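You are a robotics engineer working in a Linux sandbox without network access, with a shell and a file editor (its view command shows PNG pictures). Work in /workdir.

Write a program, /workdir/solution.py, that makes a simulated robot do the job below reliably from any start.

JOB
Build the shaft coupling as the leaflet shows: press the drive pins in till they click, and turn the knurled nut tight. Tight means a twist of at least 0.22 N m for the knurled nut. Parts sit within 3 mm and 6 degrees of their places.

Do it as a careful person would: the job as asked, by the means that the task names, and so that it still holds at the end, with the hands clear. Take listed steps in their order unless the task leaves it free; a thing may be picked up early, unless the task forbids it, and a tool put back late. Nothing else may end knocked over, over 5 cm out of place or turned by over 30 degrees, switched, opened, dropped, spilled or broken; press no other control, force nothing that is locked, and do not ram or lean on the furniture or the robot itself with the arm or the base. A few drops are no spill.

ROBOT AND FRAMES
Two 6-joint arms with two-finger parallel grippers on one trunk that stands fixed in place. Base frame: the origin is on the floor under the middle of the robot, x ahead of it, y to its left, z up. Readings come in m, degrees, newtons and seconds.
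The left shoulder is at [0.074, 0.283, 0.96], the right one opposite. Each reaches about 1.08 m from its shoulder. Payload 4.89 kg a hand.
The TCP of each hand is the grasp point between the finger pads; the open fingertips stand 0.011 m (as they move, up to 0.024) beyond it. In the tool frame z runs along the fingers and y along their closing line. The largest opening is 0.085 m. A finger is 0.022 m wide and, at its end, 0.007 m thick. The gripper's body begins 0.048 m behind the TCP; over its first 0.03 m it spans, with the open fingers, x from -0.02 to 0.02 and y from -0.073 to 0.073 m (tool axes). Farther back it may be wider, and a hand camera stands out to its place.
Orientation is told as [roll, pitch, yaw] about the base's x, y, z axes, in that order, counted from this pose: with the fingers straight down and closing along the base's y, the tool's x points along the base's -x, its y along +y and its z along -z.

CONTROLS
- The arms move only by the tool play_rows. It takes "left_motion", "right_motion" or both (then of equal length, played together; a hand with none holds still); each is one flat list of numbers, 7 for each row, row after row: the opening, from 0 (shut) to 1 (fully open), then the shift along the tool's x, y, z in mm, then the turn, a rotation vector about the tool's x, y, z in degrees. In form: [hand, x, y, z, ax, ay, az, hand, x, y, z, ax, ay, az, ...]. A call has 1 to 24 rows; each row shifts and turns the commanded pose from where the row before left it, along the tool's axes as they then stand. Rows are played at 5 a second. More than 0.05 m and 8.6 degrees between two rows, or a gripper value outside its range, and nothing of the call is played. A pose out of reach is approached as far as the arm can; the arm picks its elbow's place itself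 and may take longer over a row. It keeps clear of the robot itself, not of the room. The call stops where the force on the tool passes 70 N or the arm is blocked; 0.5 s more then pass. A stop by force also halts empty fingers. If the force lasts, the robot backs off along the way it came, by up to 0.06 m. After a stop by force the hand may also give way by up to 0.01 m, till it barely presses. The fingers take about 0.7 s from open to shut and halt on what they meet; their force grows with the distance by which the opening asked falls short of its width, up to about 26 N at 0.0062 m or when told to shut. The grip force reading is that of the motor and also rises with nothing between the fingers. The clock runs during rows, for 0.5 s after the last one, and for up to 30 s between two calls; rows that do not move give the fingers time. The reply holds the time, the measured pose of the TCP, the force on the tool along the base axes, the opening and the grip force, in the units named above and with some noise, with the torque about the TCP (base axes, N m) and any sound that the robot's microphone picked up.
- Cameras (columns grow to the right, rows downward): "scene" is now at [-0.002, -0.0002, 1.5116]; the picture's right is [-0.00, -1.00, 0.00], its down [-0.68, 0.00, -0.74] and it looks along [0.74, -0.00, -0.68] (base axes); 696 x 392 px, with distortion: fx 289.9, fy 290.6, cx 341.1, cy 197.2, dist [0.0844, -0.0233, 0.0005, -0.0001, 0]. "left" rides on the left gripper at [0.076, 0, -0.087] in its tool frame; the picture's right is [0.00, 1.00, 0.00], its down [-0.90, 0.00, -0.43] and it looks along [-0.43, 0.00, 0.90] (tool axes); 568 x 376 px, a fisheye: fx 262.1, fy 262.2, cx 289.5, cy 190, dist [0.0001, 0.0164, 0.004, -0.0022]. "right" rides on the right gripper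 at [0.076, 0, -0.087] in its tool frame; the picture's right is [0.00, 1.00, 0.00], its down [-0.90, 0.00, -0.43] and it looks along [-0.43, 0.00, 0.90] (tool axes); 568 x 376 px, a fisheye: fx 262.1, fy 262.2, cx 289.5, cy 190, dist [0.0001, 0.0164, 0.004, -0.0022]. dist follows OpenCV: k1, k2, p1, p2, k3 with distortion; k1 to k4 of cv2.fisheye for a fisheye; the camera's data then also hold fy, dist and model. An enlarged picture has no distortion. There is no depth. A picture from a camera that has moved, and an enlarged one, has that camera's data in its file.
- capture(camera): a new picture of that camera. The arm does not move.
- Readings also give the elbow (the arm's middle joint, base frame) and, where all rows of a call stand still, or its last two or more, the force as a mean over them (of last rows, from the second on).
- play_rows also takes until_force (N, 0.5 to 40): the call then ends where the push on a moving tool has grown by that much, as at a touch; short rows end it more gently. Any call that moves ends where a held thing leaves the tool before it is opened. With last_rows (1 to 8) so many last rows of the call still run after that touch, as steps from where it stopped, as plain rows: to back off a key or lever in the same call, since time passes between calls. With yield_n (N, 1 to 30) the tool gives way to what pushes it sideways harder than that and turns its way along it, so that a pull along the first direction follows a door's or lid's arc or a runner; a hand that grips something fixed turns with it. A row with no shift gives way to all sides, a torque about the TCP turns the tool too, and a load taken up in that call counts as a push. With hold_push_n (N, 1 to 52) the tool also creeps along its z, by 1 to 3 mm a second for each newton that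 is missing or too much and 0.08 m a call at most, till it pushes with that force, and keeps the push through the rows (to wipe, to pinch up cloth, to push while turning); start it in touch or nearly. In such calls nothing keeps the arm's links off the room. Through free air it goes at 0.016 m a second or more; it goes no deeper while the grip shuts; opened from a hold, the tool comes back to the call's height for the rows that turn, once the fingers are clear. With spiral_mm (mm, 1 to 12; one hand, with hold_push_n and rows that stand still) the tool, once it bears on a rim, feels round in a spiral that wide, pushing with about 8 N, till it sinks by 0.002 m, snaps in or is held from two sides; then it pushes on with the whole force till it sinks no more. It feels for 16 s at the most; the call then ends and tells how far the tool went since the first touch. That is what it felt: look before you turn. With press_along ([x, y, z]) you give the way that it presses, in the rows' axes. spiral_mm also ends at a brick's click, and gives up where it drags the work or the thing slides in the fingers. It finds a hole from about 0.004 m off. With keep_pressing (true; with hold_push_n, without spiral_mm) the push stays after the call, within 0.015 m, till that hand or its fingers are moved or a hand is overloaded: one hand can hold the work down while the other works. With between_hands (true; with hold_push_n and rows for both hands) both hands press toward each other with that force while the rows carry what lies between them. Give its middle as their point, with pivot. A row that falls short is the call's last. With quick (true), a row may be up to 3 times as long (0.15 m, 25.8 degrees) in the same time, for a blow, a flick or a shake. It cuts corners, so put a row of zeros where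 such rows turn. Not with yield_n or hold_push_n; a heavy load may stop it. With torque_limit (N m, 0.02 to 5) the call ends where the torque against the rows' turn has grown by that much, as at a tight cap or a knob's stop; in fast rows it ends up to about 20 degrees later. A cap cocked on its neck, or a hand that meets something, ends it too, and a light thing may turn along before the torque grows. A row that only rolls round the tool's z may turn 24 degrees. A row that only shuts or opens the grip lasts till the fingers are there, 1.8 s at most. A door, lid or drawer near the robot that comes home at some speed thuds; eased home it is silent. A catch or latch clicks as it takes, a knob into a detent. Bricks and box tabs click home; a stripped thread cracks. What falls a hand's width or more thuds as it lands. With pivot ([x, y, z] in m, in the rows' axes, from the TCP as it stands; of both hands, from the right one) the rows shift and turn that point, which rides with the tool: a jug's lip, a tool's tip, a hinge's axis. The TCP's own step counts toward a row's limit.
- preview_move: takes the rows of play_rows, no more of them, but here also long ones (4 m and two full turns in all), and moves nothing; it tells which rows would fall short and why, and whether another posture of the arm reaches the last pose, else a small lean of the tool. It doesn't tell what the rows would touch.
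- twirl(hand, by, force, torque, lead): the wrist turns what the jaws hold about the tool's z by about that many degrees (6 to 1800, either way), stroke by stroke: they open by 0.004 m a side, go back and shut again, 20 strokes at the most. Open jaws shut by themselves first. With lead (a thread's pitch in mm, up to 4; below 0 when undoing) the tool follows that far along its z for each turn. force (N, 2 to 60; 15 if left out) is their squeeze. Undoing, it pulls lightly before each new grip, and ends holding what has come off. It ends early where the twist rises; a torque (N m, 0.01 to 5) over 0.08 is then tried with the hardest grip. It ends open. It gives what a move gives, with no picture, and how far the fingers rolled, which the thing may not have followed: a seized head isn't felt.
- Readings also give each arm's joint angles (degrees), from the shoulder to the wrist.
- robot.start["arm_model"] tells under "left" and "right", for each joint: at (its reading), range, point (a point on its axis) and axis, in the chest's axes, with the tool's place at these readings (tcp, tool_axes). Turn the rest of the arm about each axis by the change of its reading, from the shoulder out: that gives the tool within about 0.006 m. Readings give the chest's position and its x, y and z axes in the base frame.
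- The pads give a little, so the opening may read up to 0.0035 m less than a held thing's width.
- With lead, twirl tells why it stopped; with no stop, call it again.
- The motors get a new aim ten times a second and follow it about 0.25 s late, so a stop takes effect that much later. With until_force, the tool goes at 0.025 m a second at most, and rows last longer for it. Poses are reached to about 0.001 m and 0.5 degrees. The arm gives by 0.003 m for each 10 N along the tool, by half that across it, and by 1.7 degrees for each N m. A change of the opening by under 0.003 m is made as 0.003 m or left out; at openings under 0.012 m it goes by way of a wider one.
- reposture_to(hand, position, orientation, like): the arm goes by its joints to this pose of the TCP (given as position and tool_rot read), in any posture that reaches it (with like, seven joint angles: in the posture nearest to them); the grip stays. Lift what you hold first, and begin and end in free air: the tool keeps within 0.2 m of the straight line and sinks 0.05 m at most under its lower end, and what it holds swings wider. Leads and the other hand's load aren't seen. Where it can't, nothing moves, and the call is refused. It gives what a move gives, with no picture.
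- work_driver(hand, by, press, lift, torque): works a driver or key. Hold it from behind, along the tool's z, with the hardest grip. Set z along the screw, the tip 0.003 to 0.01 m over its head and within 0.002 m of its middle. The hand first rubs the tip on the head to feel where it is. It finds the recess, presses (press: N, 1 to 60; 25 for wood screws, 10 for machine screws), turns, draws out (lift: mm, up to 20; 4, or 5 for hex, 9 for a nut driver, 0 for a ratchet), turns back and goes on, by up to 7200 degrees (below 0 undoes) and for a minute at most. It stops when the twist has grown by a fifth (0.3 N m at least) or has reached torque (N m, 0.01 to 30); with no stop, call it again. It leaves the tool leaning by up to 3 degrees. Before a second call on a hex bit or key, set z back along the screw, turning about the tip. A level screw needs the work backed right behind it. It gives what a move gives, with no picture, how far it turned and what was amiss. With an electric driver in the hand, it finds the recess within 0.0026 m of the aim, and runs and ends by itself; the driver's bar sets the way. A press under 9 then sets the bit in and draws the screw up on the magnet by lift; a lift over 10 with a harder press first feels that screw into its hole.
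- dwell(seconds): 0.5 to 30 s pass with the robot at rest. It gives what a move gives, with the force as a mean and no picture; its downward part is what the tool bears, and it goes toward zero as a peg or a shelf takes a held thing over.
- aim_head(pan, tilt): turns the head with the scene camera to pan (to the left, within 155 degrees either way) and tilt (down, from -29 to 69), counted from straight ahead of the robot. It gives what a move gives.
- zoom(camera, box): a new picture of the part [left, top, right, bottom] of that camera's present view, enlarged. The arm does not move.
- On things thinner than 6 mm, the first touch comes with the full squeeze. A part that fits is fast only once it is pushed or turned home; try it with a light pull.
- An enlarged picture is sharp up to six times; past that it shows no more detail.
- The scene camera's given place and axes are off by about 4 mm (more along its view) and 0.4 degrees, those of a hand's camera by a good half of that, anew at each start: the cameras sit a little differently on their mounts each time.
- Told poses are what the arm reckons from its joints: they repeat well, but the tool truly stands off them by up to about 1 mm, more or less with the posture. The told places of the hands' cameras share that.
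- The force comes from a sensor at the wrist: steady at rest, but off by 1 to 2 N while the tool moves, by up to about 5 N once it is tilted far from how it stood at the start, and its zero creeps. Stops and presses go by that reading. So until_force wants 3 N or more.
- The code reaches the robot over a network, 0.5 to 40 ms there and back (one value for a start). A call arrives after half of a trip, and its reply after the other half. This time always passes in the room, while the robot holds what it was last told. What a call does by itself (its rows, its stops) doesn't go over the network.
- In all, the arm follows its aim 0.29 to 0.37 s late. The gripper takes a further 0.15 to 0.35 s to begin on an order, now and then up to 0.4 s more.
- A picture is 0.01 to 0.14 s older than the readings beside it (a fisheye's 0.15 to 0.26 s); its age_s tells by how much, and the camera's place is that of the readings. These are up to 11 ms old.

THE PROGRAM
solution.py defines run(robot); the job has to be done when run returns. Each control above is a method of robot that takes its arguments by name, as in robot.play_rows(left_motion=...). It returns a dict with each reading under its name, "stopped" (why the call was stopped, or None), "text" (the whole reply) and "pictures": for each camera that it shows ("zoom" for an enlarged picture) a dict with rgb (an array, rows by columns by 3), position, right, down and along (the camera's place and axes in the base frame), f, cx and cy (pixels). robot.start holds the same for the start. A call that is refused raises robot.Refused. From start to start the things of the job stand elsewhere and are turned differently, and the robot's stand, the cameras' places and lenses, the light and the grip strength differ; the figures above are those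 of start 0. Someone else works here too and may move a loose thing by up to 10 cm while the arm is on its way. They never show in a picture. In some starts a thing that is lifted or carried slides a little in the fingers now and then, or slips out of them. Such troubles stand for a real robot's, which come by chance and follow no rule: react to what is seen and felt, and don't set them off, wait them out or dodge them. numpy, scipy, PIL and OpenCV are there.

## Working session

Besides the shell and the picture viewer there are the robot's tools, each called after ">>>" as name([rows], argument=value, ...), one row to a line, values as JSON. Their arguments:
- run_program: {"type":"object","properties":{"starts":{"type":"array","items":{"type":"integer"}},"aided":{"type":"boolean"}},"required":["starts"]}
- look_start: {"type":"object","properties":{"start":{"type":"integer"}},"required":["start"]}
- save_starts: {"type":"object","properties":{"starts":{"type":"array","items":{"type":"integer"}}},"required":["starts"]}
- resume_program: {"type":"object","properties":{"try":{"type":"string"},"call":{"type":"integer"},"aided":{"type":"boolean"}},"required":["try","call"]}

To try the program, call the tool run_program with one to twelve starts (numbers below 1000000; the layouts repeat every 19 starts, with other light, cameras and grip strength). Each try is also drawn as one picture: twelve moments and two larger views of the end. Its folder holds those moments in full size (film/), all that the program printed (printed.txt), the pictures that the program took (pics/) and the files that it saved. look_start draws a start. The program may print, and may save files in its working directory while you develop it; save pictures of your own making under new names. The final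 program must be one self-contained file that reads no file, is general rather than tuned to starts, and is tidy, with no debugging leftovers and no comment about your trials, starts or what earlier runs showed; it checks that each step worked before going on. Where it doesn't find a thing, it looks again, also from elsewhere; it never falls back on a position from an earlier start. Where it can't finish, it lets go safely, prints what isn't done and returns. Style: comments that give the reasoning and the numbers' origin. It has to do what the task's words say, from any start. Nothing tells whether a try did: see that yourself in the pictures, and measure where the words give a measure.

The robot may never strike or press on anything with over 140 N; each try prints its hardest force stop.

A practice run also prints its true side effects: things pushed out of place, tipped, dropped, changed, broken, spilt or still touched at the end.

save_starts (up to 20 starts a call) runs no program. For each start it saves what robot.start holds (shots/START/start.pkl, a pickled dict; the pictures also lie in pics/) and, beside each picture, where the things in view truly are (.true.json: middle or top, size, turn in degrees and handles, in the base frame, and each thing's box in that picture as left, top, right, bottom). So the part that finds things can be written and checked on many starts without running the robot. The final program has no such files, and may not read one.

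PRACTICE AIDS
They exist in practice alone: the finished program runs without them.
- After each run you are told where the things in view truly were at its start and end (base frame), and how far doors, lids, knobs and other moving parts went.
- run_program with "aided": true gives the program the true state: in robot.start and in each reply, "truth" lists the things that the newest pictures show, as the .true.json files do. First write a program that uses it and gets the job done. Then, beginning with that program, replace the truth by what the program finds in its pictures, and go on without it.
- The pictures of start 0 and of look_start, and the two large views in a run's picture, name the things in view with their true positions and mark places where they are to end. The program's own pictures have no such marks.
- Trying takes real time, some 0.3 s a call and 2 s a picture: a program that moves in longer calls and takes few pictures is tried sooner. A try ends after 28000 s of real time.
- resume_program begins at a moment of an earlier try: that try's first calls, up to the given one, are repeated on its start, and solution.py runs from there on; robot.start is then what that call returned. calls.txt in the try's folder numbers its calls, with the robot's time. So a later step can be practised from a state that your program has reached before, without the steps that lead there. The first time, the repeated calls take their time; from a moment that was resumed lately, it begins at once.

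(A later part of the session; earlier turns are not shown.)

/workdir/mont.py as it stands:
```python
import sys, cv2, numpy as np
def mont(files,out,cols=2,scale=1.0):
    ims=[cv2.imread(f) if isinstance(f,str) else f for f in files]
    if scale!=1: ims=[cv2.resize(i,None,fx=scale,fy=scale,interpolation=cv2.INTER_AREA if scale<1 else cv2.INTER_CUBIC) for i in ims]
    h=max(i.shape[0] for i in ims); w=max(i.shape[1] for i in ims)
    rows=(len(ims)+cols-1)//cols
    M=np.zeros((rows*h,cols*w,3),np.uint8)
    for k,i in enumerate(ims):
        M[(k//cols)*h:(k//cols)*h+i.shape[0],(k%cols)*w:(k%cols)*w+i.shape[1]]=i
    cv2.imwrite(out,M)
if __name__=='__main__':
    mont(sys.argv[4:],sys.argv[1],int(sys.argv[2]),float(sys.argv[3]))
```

```bash
cd /workdir && sed -n '1,48p' runs/022_start214/texts.txt | grep "left_\|right_pos\|right_mom\|right_force\|right_gripper_w\|rolled\|stop" | grep -v left_; for k in 71 95 119 239; do sed -n "$((k-22)),${k}p" runs/022_start214/texts.txt | grep "right_pos\|right_mom\|right_force" | tr '\n' ' '; echo; done; echo; grep "right_pos\|left_pos\|rolled\|_moment" runs/022_start210/texts.txt | tail -15 | tr '\n' ' '; python3 - <<'E'
import pickle
for f in ('s0668_over','s0683_inspect','s0710_find','s0740_inspect'):
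    S=pickle.load(open('/workdir/runs/022_start214/%s.pkl'%f,'rb')); print(f,[t for t in S['truth'] if 'nut' in t['name']])
E
cd runs/022_start214; python3 ../../mont.py ../../tmp/m.png 3 0.8 v0667_held.jpg v0683_inspect.jpg v0712_sight.jpg v0327_inspect.jpg v0334_inspect.jpg v0439_inspect.jpg
```

```text
right_position: [0.7797, 0.0492, 0.8528]
right_force: [0.3, 0.1, -0.1]
right_moment: [-0.02, 0.03, 0.01]
right_gripper_width: 0.0514
fingers rolled: 1080.0
right_position: [0.7801, 0.0506, 0.8539]
right_force: [0.3, 0.1, -0.5]
right_moment: [-0.03, 0.04, 0.01]
right_gripper_width: 0.0504
fingers rolled: 910.0
right_position: [0.7803, 0.0504, 0.8539] right_force: [0.7, 0.1, 0.3] right_moment: [-0.04, 0.11, 0.02] 
right_position: [0.7805, 0.0507, 0.8545] right_force: [0.5, -0.5, -0.1] right_moment: [0.06, 0.08, 0.01] 
right_position: [0.78, 0.0504, 0.8541] right_force: [-0.1, 0.2, -0.2] right_moment: [-0.04, 0.0, 0.0] 
right_position: [0.7793, 0.0492, 0.8563] right_force: [0.3, 1.0, -0.3] 

left_position: [0.78, 0.0003, 0.8609] left_moment: [0.08, -0.12, 0.04] right_position: [0.4217, -0.561, 1.0006] right_moment: [0.1, 0.06, -0.01] fingers rolled: 1080.0 left_position: [0.7797, -0.0001, 0.8557] left_moment: [-0.03, -0.14, 0.03] right_position: [0.4216, -0.561, 1.0006] right_moment: [0.08, 0.04, 0.0] fingers rolled: 1000.0 left_position: [0.7801, 0.0002, 0.8553] left_moment: [0.02, -0.14, 0.05] right_position: [0.4216, -0.561, 1.0006] right_moment: [-0.01, 0.11, -0.01] fingers rolled: 81.0 s0668_over []
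s0683_inspect []
s0710_find []
s0740_inspect []
```

View /workdir/tmp/m.png

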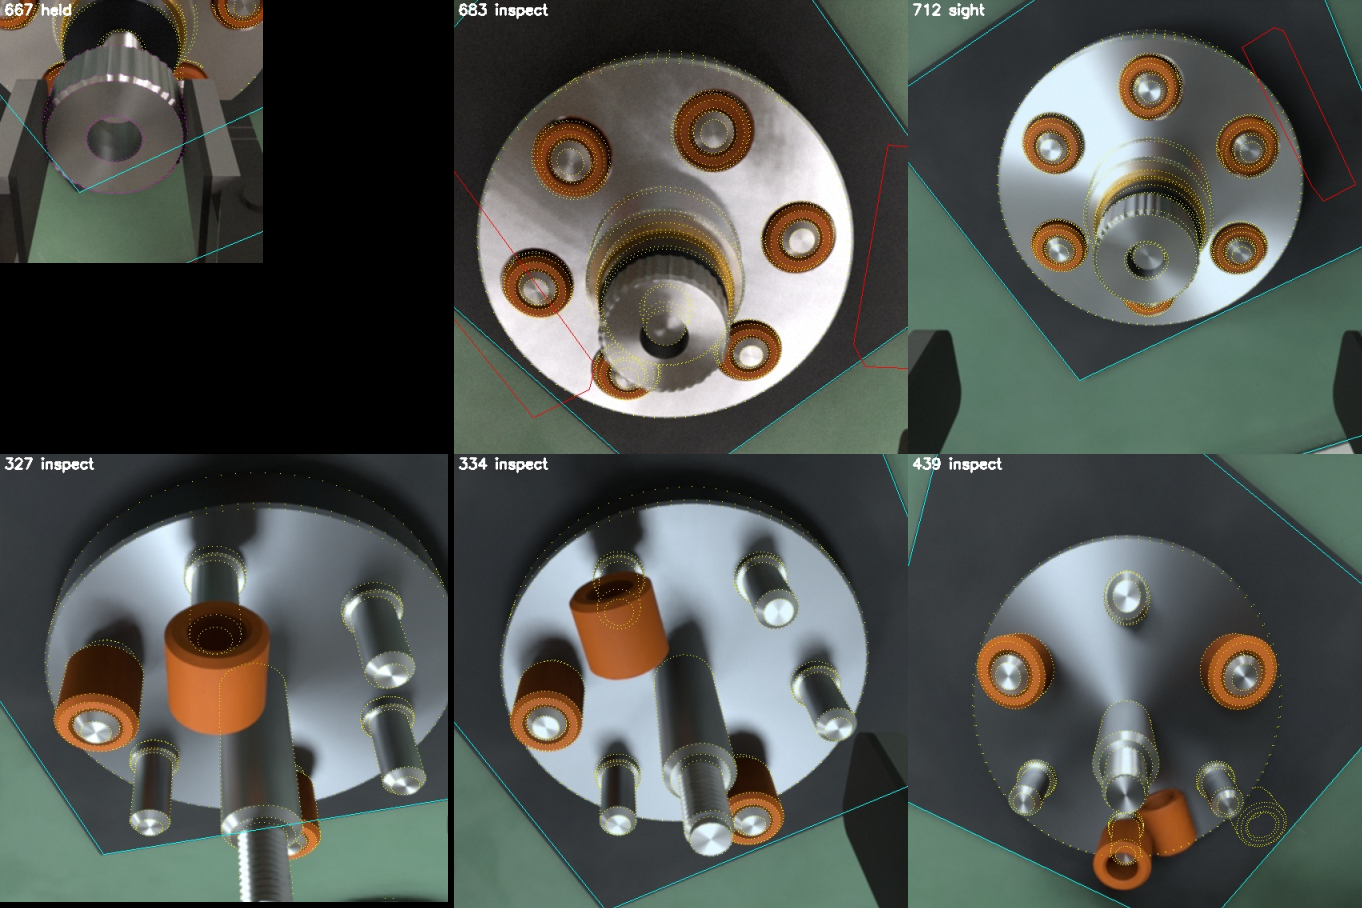

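```bash
cd /workdir && for d in runs/022_start21[01259] runs/020_start20[0-9]; do echo $d $(grep -A12 "== knurled" $d/log.txt | grep "lowered\|INJECT" | cut -c1-60 | tr '\n' ';') $(grep inspect $d/log.txt | tail -1); done; grep "right_gripper_w\|left_gripper_w" runs/022_start210/texts.txt | tail -4 | tr '\n' ' '; sed -n '/^\[623/,/^\[668/p' runs/022_start214/log.txt | cut -c1-150; python3 - <<'E'
import pickle,cv2,glob,numpy as np
ims=[]
def get(f):
    S=pickle.load(open(f,'rb')); return cv2.imdecode(S['png'],1)[...,::-1]
fs=sorted(glob.glob('/workdir/runs/022_start214/s06[2-6]*_held.pkl'))+sorted(glob.glob('/workdir/runs/022_start214/s06[2-6]*_sight.pkl'))+sorted(glob.glob('/workdir/runs/022_start212/s*_held.pkl'))[-1:]+sorted(glob.glob('/workdir/runs/022_start212/s*_inspect.pkl'))[-1:]+['/workdir/runs/022_start214/s0740_inspect.pkl']
print([f[-25:] for f in fs])
ims=[cv2.resize(get(f),(340,340)) for f in fs]
while len(ims)%4: ims.append(ims[0]*0)
cv2.imwrite('/workdir/tmp/m.png',np.vstack([np.hstack(ims[i:i+4]) for i in range(0,len(ims),4)]))
E
```

```text
runs/022_start210 [456 809s] INJECT knurled nut [-0. -0. 0.097];[504 923s] lowered True left 10.7 short 0.0 miss [ 0.3 -0.5]; [510 1087s] inspect 0.74 [0.2 0.5 0.2]
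runs/022_start211 [572 966s] lowered True left 10.7 short 0.0 miss [-0.4 0.1]; [578 1137s] inspect 0.63 [-0.3 -0.4 0.3]
runs/022_start212 [431 757s] INJECT knurled nut [-0.009 -0.022 0.094];[496 865s] lowered True left 10.9 short 0.0 miss [-0.4 -0.1]; [502 1042s] inspect 0.54 [-0.5 -0.2 0.3]
runs/022_start215 [659 1206s] lowered True left 11.0 short 0.0 miss [ 0.3 -0.3; [665 1394s] inspect 0.57 [-0.6 -0.2 0.4]
runs/022_start219 [466 820s] INJECT knurled nut [-0.004 -0.023 0.093];[504 882s] lowered True left 10.9 short 0.0 miss [-0.2 0.1]; [510 1056s] inspect 0.59 [-0.2 0.4 0.2]
runs/020_start200 [201 376s] inspect 0.15 [-0.1 0. 1.2]
runs/020_start201 [380 674s] lowered True left 10.9 short 0.0 miss [-0.3 0.6]; [386 848s] inspect 0.64 [-0.3 0.2 -0. ]
runs/020_start203 [406 737s] lowered True left 10.9 short 0.0 miss [-0.1 -0.3]; [412 915s] inspect 0.61 [-0.1 -0.4 0.2]
runs/020_start204 [464 855s] lowered True left 11.3 short 0.0 miss [-0.7 -0.2]; [470 1028s] inspect 0.61 [-0.4 -0.3 0.4]
runs/020_start205 [355 672s] lowered True left 10.6 short 0.0 miss [ 0. -0.4]; [361 839s] inspect 0.55 [-0.1 0.3 -0.1]
runs/020_start206 [354 661s] lowered True left 11.1 short 0.0 miss [-0.4 -0.4]; [360 839s] inspect 0.57 [-0.5 -0.1 0.3]
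runs/020_start207 [146 277s] inspect 0.77 [ 0.1 0. -0. ]
runs/020_start209 [356 649s] lowered True left 11.1 short 0.0 miss [-0.4 0.6]; [362 824s] inspect 0.60 [-0.4 0.3 -0. ]
left_gripper_width: 0.0503 right_gripper_width: 0.0847 left_gripper_width: 0.0503 right_gripper_width: 0.0847 [623 1113s] coupling 0.69 [-0.19 -0.25 -0.05] [ 0.    0.   -0.01]
[623 1113s] inspect 0.75 [ 0.3 -0.  -0.7]
[623 1113s] == knurled nut right tilt 0 cost 0.7 [ 0.652 -0.136  0.748] 
[625 1117s] sight 0.54 [ 0.652 -0.137  0.749] [-0.2 -0.9  0.4] [0. 0. 1.] 
[631 1126s] gripped 0.0339 23.8 [-0.3  0.5  0.2] [ 0.2  0.8 -0.5]
[633 1130s] INJECT knurled nut [-0.014 -0.019  0.095]
[634 1132s] LOST at [0.782 0.05  0.88 ]
[639 1140s] around [0, 0, 0, 0, 0, 0, 1] [('knurled nut', array([ 0.746, -0.023,  0.761]), array([-0.6, -0.8,  0. ]))] strange []
[639 1140s] == knurled nut right tilt -40 cost 4.6 [ 0.746 -0.023  0.761] SPOT [ 0.655 -0.125  0.74 ]
[641 1143s] sight 0.42 [ 0.748 -0.021  0.761] [1.6 1.8 0.5] [-0.6 -0.8  0. ] 
[645 1150s] gripped 0.0336 23.6 [-0.2 -0.1  0.3] [ 2.9 -1.2  0.6]
[648 1156s] held 0.75 [-2.4 -0.6  4.2] [-0.1  1.3 -0.1]
[651 1158s] held 0.77 [ 0.  -0.1  0.3] [-0.1  0.1 -0.1]
[657 1168s] == knurled nut right tilt 0 cost 0.7 [ 0.655 -0.125  0.748] 
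[659 1170s] sight 0.50 [ 0.655 -0.124  0.749] [0.4 1.3 0.3] [0. 0. 1.] 
[664 1178s] gripped 0.0339 23.9 [-0.  -0.3 -0.2] [ 0.1 -0.6  0.3]
[667 1183s] held 0.61 [ 0.6 -0.3 -0.8] [ 0.  -0.1 -0. ]
[668 1183s] coupling 0.69 [-0.01 -0.07  0.14] [0.   0.   0.02]
['2_start214/s0648_held.pkl', '2_start214/s0651_held.pkl', '2_start214/s0667_held.pkl', '_start214/s0625_sight.pkl', '_start214/s0641_sight.pkl', '_start214/s0659_sight.pkl', '2_start212/s0492_held.pkl', 'tart212/s0502_inspect.pkl', 'tart214/s0740_inspect.pkl']
```

View /workdir/tmp/m.png

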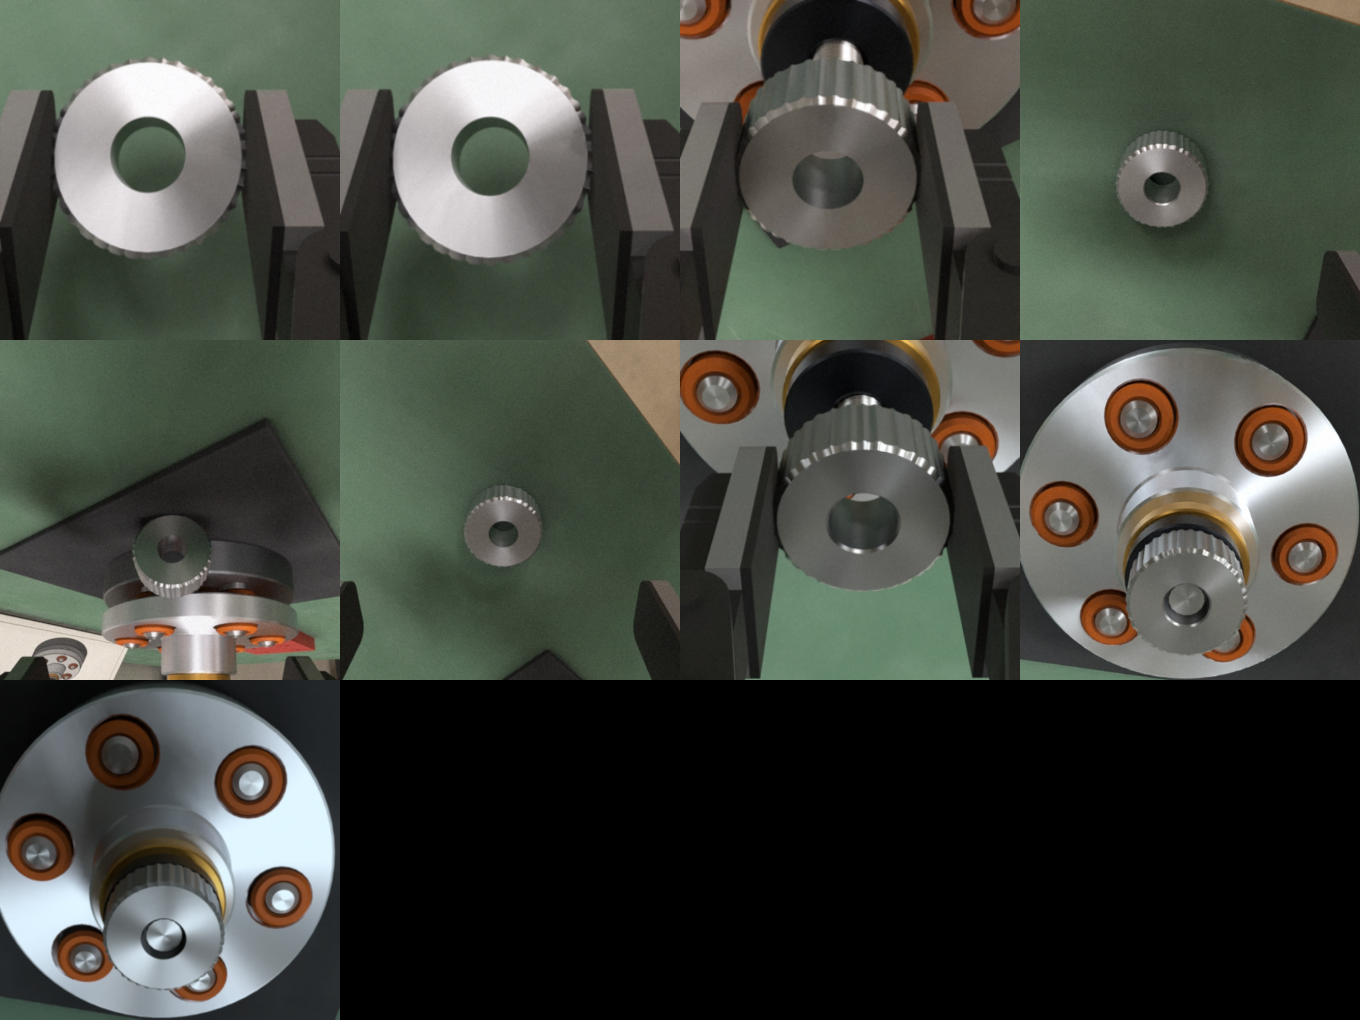

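```bash
cd /workdir && ls && wc -l src/*
```

```text
__pycache__
build.sh
dev
fit0.py
geo.py
lib0.py
mont.py
pics
resume.sh
runs
shots
solution.py
src
start0
tmp
  384 src/a_geometry.py
  222 src/b_vision.py
  280 src/c_bench.py
  138 src/d_robot.py
  271 src/e_planner.py
  593 src/f_job.py
 1888 total
```

```bash
cd /workdir && cat src/f_job.py
```

```text
# ---------------------------------------------------------------- the job


TIGHT = 0.33  # N m: half as much again as the job's 0.22, for the wrist sensor's creep
PITCH = 1.75  # mm: the coarse thread of the 12 mm shaft
# The least agreement of the edges for a part to count as seated. A good look gives 0.9 for the matt
# bush, which must not pass when it hangs aslant, and 0.5 to 0.8 for metal, which mirrors its surroundings.
PLAIN_TO_SEE = {"rubber": 0.8, "brass": 0.5, "grey": 0.38}
SLIP = "left the tool"  # the robot's words when a held thing slips


class Lost(Exception):
    """The part has left the fingers."""


def around(point, half, below=0.0, above=0.0):
    """The corners of a level square about a point, at two heights."""
    return point + np.array(list(itertools.product((-half, half), (-half, half), (-below, above))))


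class Job:
    def __init__(self, robot):
        self.robot, self.reading, self.heard = robot, dict(robot.start), ""
        self.arms = [Arm(self, hand) for hand in HANDS]
        self.bench = self.planner = None
        self.scene_shift, self.tight = np.zeros(3), False
        self.not_there = []  # parts that a close look did not bear out
        self.tamped = []  # seats on which a bush has been pushed down in vain

    def call(self, control, **arguments):
        reply = getattr(self.robot, control)(**arguments)
        self.reading.update(reply)
        self.heard += "".join(line for line in reply["text"].splitlines() if line.startswith("heard"))
        dev_call(self, control, arguments, reply)  # DEV
        return reply

    def run(self):
        self.set_up()
        for kind, count in NEEDED.items():
            # Beyond one move for each part, there are some for regrips and for parts that slip.
            for _ in range(count + 12):
                if self.bench.seats(kind):
                    self.advance(kind)
            if self.bench.seats(kind):
                raise Unfinished(f"a {kind} would not go in")

    def withdraw(self):
        """Sets down what is still held, and takes the hands clear."""
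        for arm in self.arms:
            if arm.held:
                try:
                    self.put_aside(arm)
                except (Unfinished, Lost):
                    self.let_go_here(arm)
        self.park()

    def undone(self):
        if not self.bench:
            return dict(NEEDED)
        return {kind: len(self.bench.seats(kind)) for kind in NEEDED if self.bench.seats(kind)}

    # ------------------------------------------------------------ getting about

    def park(self, but=None):
        """Takes the arms beside the trunk, off the bench and out of the head camera's view."""
        for arm in self.arms:
            if arm is not but and not arm.parked:
                goal = pose([0.42, 0.56 * arm.kinematics.side, 1.0], FINGERS_DOWN)
                if self.planner:
                    self.travel(arm, goal)
                else:
                    arm.move(*arm.way(arm.T, goal))
                arm.parked = True

    def travel(self, arm, goal):
        if arm.parked:
            self.park(but=arm)
            arm.parked = False

        def go():
            poses = self.planner.route(arm, goal)
            if poses is None:
                raise Unfinished("there is no clear way for the arm")
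            return arm.move(*poses)

        if stopped := self.carry(arm, go):
            raise Unfinished(f"the arm was stopped on its way: {stopped}")

    def carry(self, arm, move, tries=4):
        """Makes a move, and returns why it was stopped; raises Lost if the held part is gone. The pads
        give, so the opening reads up to 3.5 mm under a held part's width. The soft bush is held so
        lightly that the robot may take it for slipped; if a look shows it there, the move goes on."""
        for _ in range(tries):
            stopped = move()
            slipped = arm.held and SLIP in (stopped or "")
            if arm.held and arm.opening < arm.width - 4.5 * MM or slipped and not STEPS[arm.held.kind].squeeze:
                raise Lost
            if not slipped:
                break
            self.measure_held(arm)
        return stopped

    def shift(self, arm, goal, tries=4, **options):
        """Carries the held part straight to a pose."""
        return self.carry(arm, lambda: arm.move(goal, **options), tries)

    # ------------------------------------------------------------ looking

    def scene(self):
        """The bench from the head: an overview and six enlarged tiles, at about 1 mm a pixel."""
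        self.park()
        camera = self.call("capture", camera="scene")["pictures"]["scene"]
        T = pose(camera["position"], np.array([camera["right"], camera["down"], camera["along"]]).T)

        def tile(xs, ys, height):
            corners = np.array(list(itertools.product(xs, ys, (USUAL_BENCH, USUAL_BENCH + height))))
            return self.call("zoom", camera="scene", box=picture_box(camera, T, corners))["pictures"]["zoom"]

        overview = tile((0.5, 1.15), (-0.55, 0.55), 0.36)
        tiles = [tile(xs, (y - 0.22, y + 0.22), 0.05) for xs in ((0.8, 1.15), (0.55, 0.83)) for y in (-0.42, 0.42, 0)]
        view = View(stitch(overview, tiles, 1300))
        view.set_mount(pose(self.scene_shift @ view.told[:3, :3]))
        return view

    def set_up(self):
        self.call("aim_head", pan=0, tilt=43)
        view = self.scene()
        bench = self.bench = Bench(view)
        self.planner = Planner(bench, self.arms)
        seen_from_head = bench.base.foot.copy()
        for arm in self.arms:
            self.calibrate(arm)
        # The hands have measured the base and felt its height; that sets the head camera right.
        self.scene_shift = bench.base.foot - seen_from_head
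        view.set_mount(pose(self.scene_shift @ view.told[:3, :3]))
        bench.height = bench.base.foot[2] + SHAPES["base"].foot - MAT
        bench.map_furniture(view)
        bench.survey(view)
        dev_view(self, view, "scene")  # DEV

    def calibrate(self, arm):
        """Finds how the hand's camera really sits, from pictures of the base with the wrist turned
        three ways, and from feeling the height of the base's face."""
        bench, sightings = self.bench, []
        for spin in (-100, 0, 100):
            T = self.planner.viewpoint(arm, bench.base.foot + 0.02 * Z, 0.125, spin)
            if T is not None:
                self.travel(arm, T)
                view = arm.look(around(bench.base.foot, 0.085, 0.02, 0.03))
                if self.measure_coupling(view, 0.025, loosely=True):
                    points, normals, _ = view.outline([bench.base])
                    found, pixels = view.match(points, normals, 2)
                    sightings.append((view, apply(inverse(bench.base.T), points[found]), pixels[found], normals[found]))
        if len(sightings) < 2:
            raise Unfinished(f"the {arm.hand} hand's camera does not find the base flange")
        between_holes = apply(bench.base.T, np.array([46 * MM * heading(30 + 60 * k) for k in range(6)]))
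        felt = self.poke(arm, between_holes, 0.018, 0.022, 3)
        start = pose([*bench.base.foot[:2], felt or bench.base.foot[2]], bench.base.T[:3, :3])

        def unpack(x):
            return pose(x[:3] * MM, rot(x[3:6])), start @ pose(x[6:9] * MM, rot(x[9] * Z))

        def errors(x):
            mount, base = unpack(x)
            result = []
            for (view, points, pixels, normals), arm_error in zip(sightings, x[10:].reshape(-1, 3)):
                view.set_mount(mount)
                result.append(((view.project(apply(base, points) + arm_error * MM) - pixels) * normals).sum(1))
            return np.concatenate(result)

        # Slacks from the manual: the mount is off by 2.5 mm and 0.25 degrees, the arm by under 1 mm.
        slack = np.array([2.5] * 3 + [0.25] * 3 + [10, 10, 0.15 if felt else 5, 2] + [0.3] * 3 * len(sightings))
        x = np.zeros(len(slack))
        for spread in (30, 1):
            x = robust_fit(errors, x, slack, spread)
        arm.mount, base = unpack(x)
        bench.move_coupling(base @ inverse(bench.base.T))
        dbg("calibrated", arm.hand, x.round(2), bench.base.foot.round(4), "rms", np.median(np.abs(errors(x))))  # DEV

    def poke(self, arm, points, above, below, force):
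        """Comes down on one of the points with the shut fingers, from so far above it to so far below
        or until they push with that force. Returns the height at which they were stopped, or None."""
        T = self.planner.touch(arm, points)
        if T is None:
            return None
        arm.grip(0.0)
        self.travel(arm, shifted(T, 0.06 * Z))
        arm.move(shifted(T, above * Z), step=0.02, rest=0)
        touched = arm.move(shifted(T, -below * Z), step=force / 3 * MM, until_force=force)
        height = apply(arm.T, HandModel.points(0)[0])[:, 2].min()
        dbg("touch", bool(touched), "%.1f" % ((height - points[0][2]) / MM), arm.force, arm.opening)  # DEV
        arm.move(shifted(T, 0.06 * Z), step=0.02, rest=0)
        arm.grip(FULL_OPENING)
        return height if touched else None

    def measure_coupling(self, view, span=4 * MM, hiders=(), loosely=False):
        """Sets the coupling where this view shows it: the arm's own error changes with its posture."""
        parts = self.bench.coupling()
        shift = pose(view.search(parts, span, hiders)[1])
        for slack in [(5, 5, 5, 0, 0, 2)] * 2 * loosely + [(1.5, 1.5, 0.7, 0, 0, 0.3)]:
            shift = view.refine([part.moved(shift) for part in parts], slack, hiders) @ shift
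        score = view.score([part.moved(shift) for part in parts], hiders)
        dbg("coupling", "%.2f" % score, ((apply(shift, parts[0].foot) - parts[0].foot) / MM).round(2), rotvec(shift[:3, :3]).round(2))  # DEV
        seen = score > 0.3 and len(view.outline(parts, hiders)[0]) > 120
        if seen:
            self.bench.move_coupling(shift)
        return seen

    def measure_held(self, arm):
        """Sets the held part where a close look shows it, and returns by how much its ends have moved.
        Most likely it is where it was or has slid straight down, so that is tried first."""
        T, hiders = arm.T, self.bench.coupling()
        part, closing = arm.held.moved(T), T[:3, 1]
        view = arm.look(np.vstack(part.hulls(9 * MM)))
        level = unit(np.cross(closing, Z))
        frame = np.array([level, closing, np.cross(level, closing)]).T
        best, found = 0.25, None
        likely = [(0, sunk, 2) for sunk in (0, 3, 6, 9)]
        for swung, sunk, span in likely + [(swung, 3, 10) for swung in (0, -7, 7, -14, 14, -21, 21, -30, 30)]:
            if best > 0.8 and span > 2:
                break
            guess = part.moved(shifted(turned(np.eye(4), rot(closing * swung), T[:3, 3] + 0.018 * T[:3, 2]), -sunk * MM * Z))
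            # Squeezed, the bush looks farther off than it is; it is not shifted sideways on that account.
            sideways = 0.0 if STEPS[part.kind].squeeze and span == 2 else 1.0
            guess = guess.moved(pose(view.search([guess], span * MM, hiders, (sideways * level, frame[:, 2]))[1]))
            for _ in range(2):
                slack = (0.25 * span * sideways, 0.4, 2, 0.5, 3, 2 * len(part.shape.holes))
                guess = guess.moved(view.refine([guess], slack, hiders, frame=frame))
            score = view.score([guess], hiders) - 0.003 * abs(swung) - 0.012 * gap(guess.middle, part.middle) / MM
            if score > best:
                best, found = score, guess
        if found is None:
            dbg("held not seen", best)  # DEV
            dev_view(self, view, "held", arm)  # DEV
            if STEPS[part.kind].squeeze:
                raise Lost
            return 0.0  # the opening shows that a hard part is still there
        dbg("held", "%.2f" % best, ((found.middle - part.middle) @ T[:3, :3] / MM).round(1), (rotvec(found.T[:3, :3] @ part.T[:3, :3].T) @ T[:3, :3]).round(1))  # DEV
        arm.held = found.moved(inverse(T))
        dev_view(self, view, "held", arm)  # DEV
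        return np.linalg.norm(found.middle - part.middle) + np.linalg.norm(found.axis - part.axis) * part.radius

    def sight(self, arm, part):
        """The part as a close look shows it, or None if it is not there."""
        bench = self.bench
        view = arm.look(around(part.middle, 0.035 + part.shape.radius * 0.75, 0.01, 0.01))
        if part.perched:
            bench.loose.remove(part)
            bench.perch(view, [(part.moved(pose(dz * MM * Z)), 0) for dz in (0, -4, 4)])
        else:
            bench.survey(view)
        near = [other for other in bench.loose if other.kind == part.kind and gap(other.middle, part.middle) < 0.03]
        dev_view(self, view, "sight")  # DEV
        if near:
            found = min(near, key=lambda other: gap(other.middle, part.middle))
            others, turn = bench.things(but=[found, bench.mat]), 3 * (is_lying(found) or len(found.shape.holes) > 0)
            found.T, found.cramped = view.refine([found], (1, 1, 0.5, 0, 0, turn), others) @ found.T, part.cramped
            dbg("sight", "%.2f" % view.score([found], others), found.middle.round(3), ((found.middle - part.middle) / MM).round(1), found.axis.round(2), dev_truth(self, found))  # DEV
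            if view.score([found], others) > 0.22:
                return found
            bench.loose.remove(found)
        dbg("not there")  # DEV
        self.not_there.append(part)
        return None

    def look_around(self, arm, point):
        """Surveys the bench round the point, as far as someone may have moved a part."""
        view = arm.look(around(point, 0.15))
        self.bench.survey(view)
        dev_view(self, view, "around")  # DEV

    def missing(self, kind):
        return len(self.bench.seats(kind)) > sum(part.kind == kind for part in self.bench.loose)

    def find(self, kind):
        """Looks from one place after another until all parts of that kind are accounted for and one
        can be taken: from the head, closely at the coupling and at all that is in doubt, then all
        over the bench. Returns the plan for the next move, if there is one."""
        bench = self.bench
        view = self.scene()
        bench.survey(view)
        # From the head, a shadow or a corner can pass for a part; it is not followed up twice.
        bench.loose = [part for part in bench.loose if not any(
            part.kind == other.kind and gap(part.middle, other.middle) < 0.015 for other in self.not_there)]
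        dev_view(self, view, "scene")  # DEV
        doubts = [bench.base, *bench.strange]
        if not self.missing(kind):
            bench.strange = []  # shadows and reflections, most likely, since nothing is missing
            if plan := self.planner.choose(kind):
                return plan
            doubts += [part for part in bench.loose if part.kind == kind]
            bench.loose = [part for part in bench.loose if part.kind != kind]
< truncated lines 295-303 >
...       view = arm.look(around(point, 0.08 if distance < 0.2 else 0.15, 0.02, 0.02))
            bench.survey(view)
            if gap(point, bench.base.foot) < 0.01 and self.measure_coupling(view):
                for seat in bench.seats(kind):
                    self.check_seat(view, seat)
            if self.missing(kind) and distance < 0.2:
                bench.hunt(view, kind, point, 0.075)
            dev_view(self, view, "find")  # DEV
            if not self.missing(kind):
                break
        return self.planner.choose(kind) if bench.seats(kind) else None

    # ------------------------------------------------------------ one part

    def advance(self, kind):
        """Makes one move toward getting another part of that kind on to its seat."""
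        plan = not self.missing(kind) and self.planner.choose(kind) or self.find(kind)
        if not plan and self.bench.seats(kind):
            self.bench.loose = [part for part in self.bench.loose if not part.perched]
            plan = self.find(kind)
        if not self.bench.seats(kind):
            return
        if not plan:
            raise Unfinished(f"no {kind} is to be seen where a hand can take it")
        if kind == "rubber bush" and plan.part.perched and abs(plan.part.axis[2]) > 0.9:
            for seat in self.bench.seats(kind):
                if gap(plan.part.middle, seat.foot) < 8 * MM and seat not in self.tamped:
                    self.bench.loose.remove(plan.part)
                    self.tamp(plan.arm, seat)
                    return
        dbg("==", kind, plan.arm.hand, "tilt", plan.tilt, "cost %.1f" % plan.cost, plan.part.middle.round(3), "" if plan.places[0] in self.bench.free_seats else "SPOT %s" % plan.places[0].foot.round(3))  # DEV
        try:
            if self.pick(plan):
                self.put(plan.arm, plan.places)
        except Lost:
            dbg("LOST at", plan.arm.T[:3, 3].round(3))  # DEV
            self.rise(plan.arm)
            self.call("dwell", seconds=3)  # a part that fell may still be rolling
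            self.look_around(plan.arm, np.array([*plan.arm.T[:2, 3], self.bench.height]))

    def rise(self, arm):
        """Opens a little, and goes straight up to where the hand can open wide."""
        arm.held = None
        arm.grip(arm.width + RELEASE_PLAY)
        up = self.planner.hover(arm, arm.T, self.bench.things())
        arm.move(shifted(arm.T, 0.06 * Z) if up is None else up, step=0.012, rest=0)
        arm.grip(FULL_OPENING)

    def pick(self, plan):
        """Looks at the part from just above, grips it and lifts it; False if that came to nothing."""
        arm, kind, bench, planner = plan.arm, plan.part.kind, self.bench, self.planner
        self.travel(arm, planner.hover(arm, plan.T, bench.things(but=[plan.part])))
        arm.grip(FULL_OPENING)
        part = self.sight(arm, plan.part)
        if part is None:
            self.look_around(arm, plan.part.middle)
            return False
        plan = planner.plan(part, plan.places, [arm], [plan.tilt])
        if plan is None:
            dbg("no plan after sight")  # DEV
            return False
        above = planner.hover(arm, plan.T, bench.things(but=[part]))
        arm.asked = plan.width + play(part)
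        self.travel(arm, above)
        if arm.move(plan.T, step=5 * MM, rest=1, until_force=8) and arm.T[2, 3] > plan.T[2, 3] + 3 * MM:
            dbg("BUMP", ((arm.T[:3, 3] - plan.T[:3, 3]) / MM).round(1))  # DEV
            arm.move(above, step=0.012)
            return False
        arm.settle(plan.T, (0.5 if kind == "knurled nut" else 1.2) * MM)
        arm.width = plan.width
        arm.grip(STEPS[kind].squeeze)
        if STEPS[kind].squeeze and not part.cramped and not is_lying(part):
            self.ease_grip(arm, part)
            above = pose(above[:3, 3] - plan.T[:3, 3] + arm.T[:3, 3], arm.T[:3, :3])
        held = part.moved(inverse(arm.T))
        dbg("gripped", arm.opening, self.reading[arm.hand + "_gripper_force"], ((arm.T[:3, 3] - plan.T[:3, 3]) / MM).round(1), arm.force)  # DEV
        if is_askew(part):  # it may have swivelled between the pads
            arm.width = max(arm.opening, STEPS[kind].squeeze + 2 * MM, 0.01)
        if not -4.5 * MM < arm.opening - arm.width < 2 * MM:
            dbg("BAD GRIP")  # DEV
            arm.grip(max(arm.opening, plan.width) + RELEASE_PLAY)
            arm.move(above, step=0.012)
            return False
        bench.loose.remove(part)
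        arm.held = held.moved(pose([0, -held.middle[1], 0]))  # the fingers centre it
        if gap(part.middle, bench.base.foot) < 0.01:  # it has to come off the shaft first
            if kind == "knurled nut":
                self.tight = False
                self.twirl(arm, -1, force=26)
            above = shifted(arm.T, Z * (bench.base.foot[2] + bench.base.shape.top + 0.015 - arm.held.moved(arm.T).lowest()))
        self.shift(arm, above, step=0.01, rest=0)
        return True

    def ease_grip(self, arm, bush):
        """A bush is not quite round. Where it is widest the grip pinches its bore, and it would wedge
        on the pin; that shows as over 1.8 N. So it is taken again a little farther round."""
        first, others = arm.T, self.bench.things(but=[bush])
        turns = [turned(first, rot(Z * angle), bush.foot) for angle in (22, -22, 11, -11)]
        for T in [T for T in turns if self.planner.crowding(arm, T, 0.03, others, margin=0.6) < np.inf][::2]:
            force = arm.grip_force()
            dbg("force %.1f" % force)  # DEV
            if force < 1.8:
                return
            arm.grip(0.03)
            arm.move(T)
            arm.settle(T, 1 * MM)
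            arm.grip(STEPS[bush.kind].squeeze)

    def put(self, arm, places):
        """Takes the held part to one of the places, or else sets it down where there is room."""
        bench, planner = self.bench, self.planner
        for _ in range(5):
            _, place, T, short = planner.best_place(arm, arm.held, arm.width, places)
            if place is None:
                break
            if place not in bench.free_seats:
                if self.set_down(arm, place, T):
                    return
                continue
            over = shifted(T, planner.approach(place) * Z)
            # The hub would hide the base from the camera, so it stops short to look.
            stops = [shifted(over, -d * heading(azimuth(over[:3, 0]))) for d in (0.06, 0.04) if len(place.shape.holes)]
            self.travel(arm, next((stop for stop in stops if planner.crowding(
                arm, stop, arm.width, bench.things(), 6 * MM, arm.held) < np.inf), over))
            if self.measure_held(arm) > 3 * MM:
                continue  # the grip has changed, so the plan is made anew
            view = arm.look(np.vstack([around(bench.base.foot, 0.05, 0, 0.02), around(place.foot, 0.02)]))
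            self.measure_coupling(view, hiders=[arm.held.moved(arm.T)])
            dev_view(self, view, "over", arm)  # DEV
            T = self.aligned(arm.held, T, place)
            try:
                on = self.insert(arm, T, short)
            except Lost:  # right over its seat, it may well have dropped on to it
                on = True
            if on:
                self.release(arm, place)
                return
            dbg("NOT IN")  # DEV
            self.shift(arm, shifted(T, planner.approach(place) * Z), step=0.01)
        self.put_aside(arm)

    def put_aside(self, arm):
        dbg("PUT ASIDE")  # DEV
        for spots in self.planner.spots(arm.held.moved(arm.T)):
            for _ in range(2):
                _, place, T, _ = self.planner.best_place(arm, arm.held, arm.width, spots)
                if place and self.set_down(arm, place, T):
                    return
        raise Unfinished(f"there is no room to set the {arm.held.kind} down")

    def let_go_here(self, arm):
        """The last resort: lowers the held part until it rests on something."""
        arm.move(shifted(arm.T, Z * (self.bench.height - arm.T[2, 3])), step=3 * MM, until_force=4)
        self.rise(arm)

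    def set_down(self, arm, place, T):
        """Stands or lays the held part on the bench; False if the grip or the bench has changed."""
        bench = self.bench
        self.travel(arm, shifted(T, self.planner.approach(place) * Z))
        slid = self.measure_held(arm)
        view = arm.look(around(place.middle, 0.06))
        view.hiders.append(arm.held.moved(arm.T))
        bench.survey(view)
        if slid > 3 * MM or clearance(place.skin(), bench.loose) < 0.012:
            return False
        T = self.aligned(arm.held, T, place)
        self.shift(arm, shifted(T, 3 * MM * Z), step=5 * MM, rest=0, until_force=8)
        arm.move(shifted(T, -2 * MM * Z), step=0.7 * MM, rest=0, until_force=3)
        bench.loose.append(place)
        self.rise(arm)
        return True

    @staticmethod
    def aligned(held, T, place):
        """The tool pose next to T that has the held part just at its place."""
        part = held.moved(T)
        R = swing(part.axis, place.axis)
        if len(part.shape.holes):
            R = rot(Z * wrap(azimuth(place.T[:3, 0]) - azimuth(R @ part.T[:3, 0]), 60)) @ R
        return shifted(turned(T, R, part.foot), place.foot - part.foot)

    def insert(self, arm, T, short):
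        """Lowers the held part on to its seat, where the tool is at T; False if it bears on a rim."""
        kind = arm.held.kind
        entry, home = STEPS[kind].entry, arm.held.moved(T).foot

        def left():
            return arm.held.moved(arm.T).foot[2] - home[2]

        if gap(arm.T[:3, 3], T[:3, 3]) > 2 * MM:
            self.shift(arm, pose([*T[:2, 3], arm.T[2, 3]], T[:3, :3]), step=0.02, rest=0)
        mouth = shifted(T, (entry + 3 * MM) * Z)
        if self.shift(arm, mouth, step=5 * MM, rest=1, until_force=8) and left() > entry + 6 * MM:
            return False
        arm.settle(mouth, 0.6 * MM)
        self.heard = ""
        # The pin's tip may have to spread the squeezed bush, which is felt as a touch but soon gives.
        for _ in range(3 if kind == "rubber bush" else 1):
            stopped = self.shift(arm, shifted(T, (short or -1 * MM) * Z), 1, step=2.5 * MM, rest=0, until_force=5)
            dbg("lowered", bool(stopped), "left %.1f" % (left() / MM), "short", short, "miss", ((arm.T[:2, 3] - T[:2, 3]) / MM).round(1), arm.force, self.heard)  # DEV
            if not stopped or SLIP in stopped or left() < short + 2 * MM:
                break
        if kind == "rubber bush":  # once the pin's tip is in, it can be pushed on from above
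            return left() < entry - 3 * MM and gap(arm.held.moved(arm.T).foot, home) < 4 * MM
        if kind == "knurled nut":
            self.tighten(arm)
            return True
        if kind == "drive pin":
            # A pin snaps in at under 20 N. One that has stopped on the rim is first felt into its hole.
            for push, feel in ((22, left() > entry - 1 * MM), (30, True)):
                if "snap" not in self.heard:
                    self.press(arm, push, feel)
            return "snap" in self.heard or left() < 1.5 * MM
        if stopped and left() > entry - 3 * MM:
            self.press(arm, 10, True)
        return left() < entry - 3 * MM

    def press(self, arm, push, feel):
        z0 = arm.T[2, 3]  # DEV
        options = dict(hold_push_n=push, press_along=[float(v) for v in -Z @ arm.T[:3, :3]])
        self.carry(arm, lambda: arm.play([np.zeros(6)] * 8, **options, **({"spiral_mm": 3} if feel else {})))
        dbg("pressed", push, feel, "%.1f" % ((arm.T[2, 3] - z0) / MM), arm.force, self.heard)  # DEV

    def twirl(self, arm, way, **options):
        """Turns the nut until the robot has a reason to stop, and returns that. A call lasts a minute,
        some three turns; the thread takes seven."""
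        for _ in range(5):
            stopped = self.call("twirl", hand=arm.hand, by=way * 1080, lead=way * PITCH, **options)["stopped"]
            dbg("twirl", self.reading["fingers rolled"], stopped)  # DEV
            if stopped:
                return stopped
        return ""

    def tighten(self, arm):
        for _ in range(2):
            if not self.tight:
                self.tight = "torque asked" in self.twirl(arm, 1, force=20, torque=TIGHT)
        arm.width = arm.opening - RELEASE_PLAY  # the call ends with the jaws open

    def release(self, arm, seat):
        """Lets go of a part on its seat, and sees that it is home. For a pin, its click is proof enough."""
        clicked = seat.kind == "drive pin" and "snap" in self.heard
        self.rise(arm)
        if self.inspect(arm, seat):
            return
        if clicked:
            self.bench.fit_in(seat, seat)
        elif seat.kind == "rubber bush":
            self.tamp(arm, seat)

    def tamp(self, arm, seat):
        """A bush that hangs aslant on its pin is wedged; the flat fingertips set it straight, and it drops."""
        dbg("TAMP")  # DEV
        self.tamped.append(seat)
        self.poke(arm, [seat.foot + seat.shape.top * Z], 0.028, 0, 9)
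        if not arm.parked:
            self.inspect(arm, seat)

    def inspect(self, arm, seat):
        view = arm.look(np.vstack([seat.skin(), around(self.bench.base.foot, 0.05, 0, 0.02), around(seat.foot, 0.02)]))
        self.measure_coupling(view, hiders=[seat])
        home = self.check_seat(view, seat)
        dev_view(self, view, "inspect")  # DEV
        return home

    def check_seat(self, view, seat):
        """Counts a part as fitted if it is seen home on that seat, and, if it is the nut, is tight."""
        coupling, entry = self.bench.coupling(), STEPS[seat.kind].entry
        part = seat.moved(pose(Z * entry / 2))
        part = part.moved(pose(view.search([part], entry / 2 + 2 * MM, coupling, ways=(Z, 0.02 * X))[1]))
        part = part.moved(view.refine([part], (0.3, 0.3, 2, 0, 0, len(part.shape.holes)), coupling))
        score, high = view.score([part], coupling), part.foot[2] - seat.foot[2]
        dbg("inspect", "%.2f" % score, ((part.foot - seat.foot) / MM).round(1))  # DEV
        # The job allows 3 mm, and a part that has stuck on its way is off by far more.
        home = score > PLAIN_TO_SEE[HUE_OF[seat.kind]] and abs(high) < 2.5 * MM
        if home and (self.tight or seat.kind != "knurled nut"):
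            self.bench.fit_in(part.moved(pose(-high * Z)), seat)
        return seat not in self.bench.free_seats


def run(robot):
    job = Job(robot)
    for task in (job.run, job.withdraw):
        try:
            task()
        except Exception as why:  # whatever went wrong, the hands are still to be taken clear
            print("Stopped:", repr(why))
            dbg(__import__("traceback").format_exc())  # DEV
    undone = job.undone()
    print("Not done: " + ", ".join(f"{count} x {kind}" for kind, count in undone.items()) if undone else
          f"The coupling is built, and its nut has been turned to {TIGHT} N m.")
```

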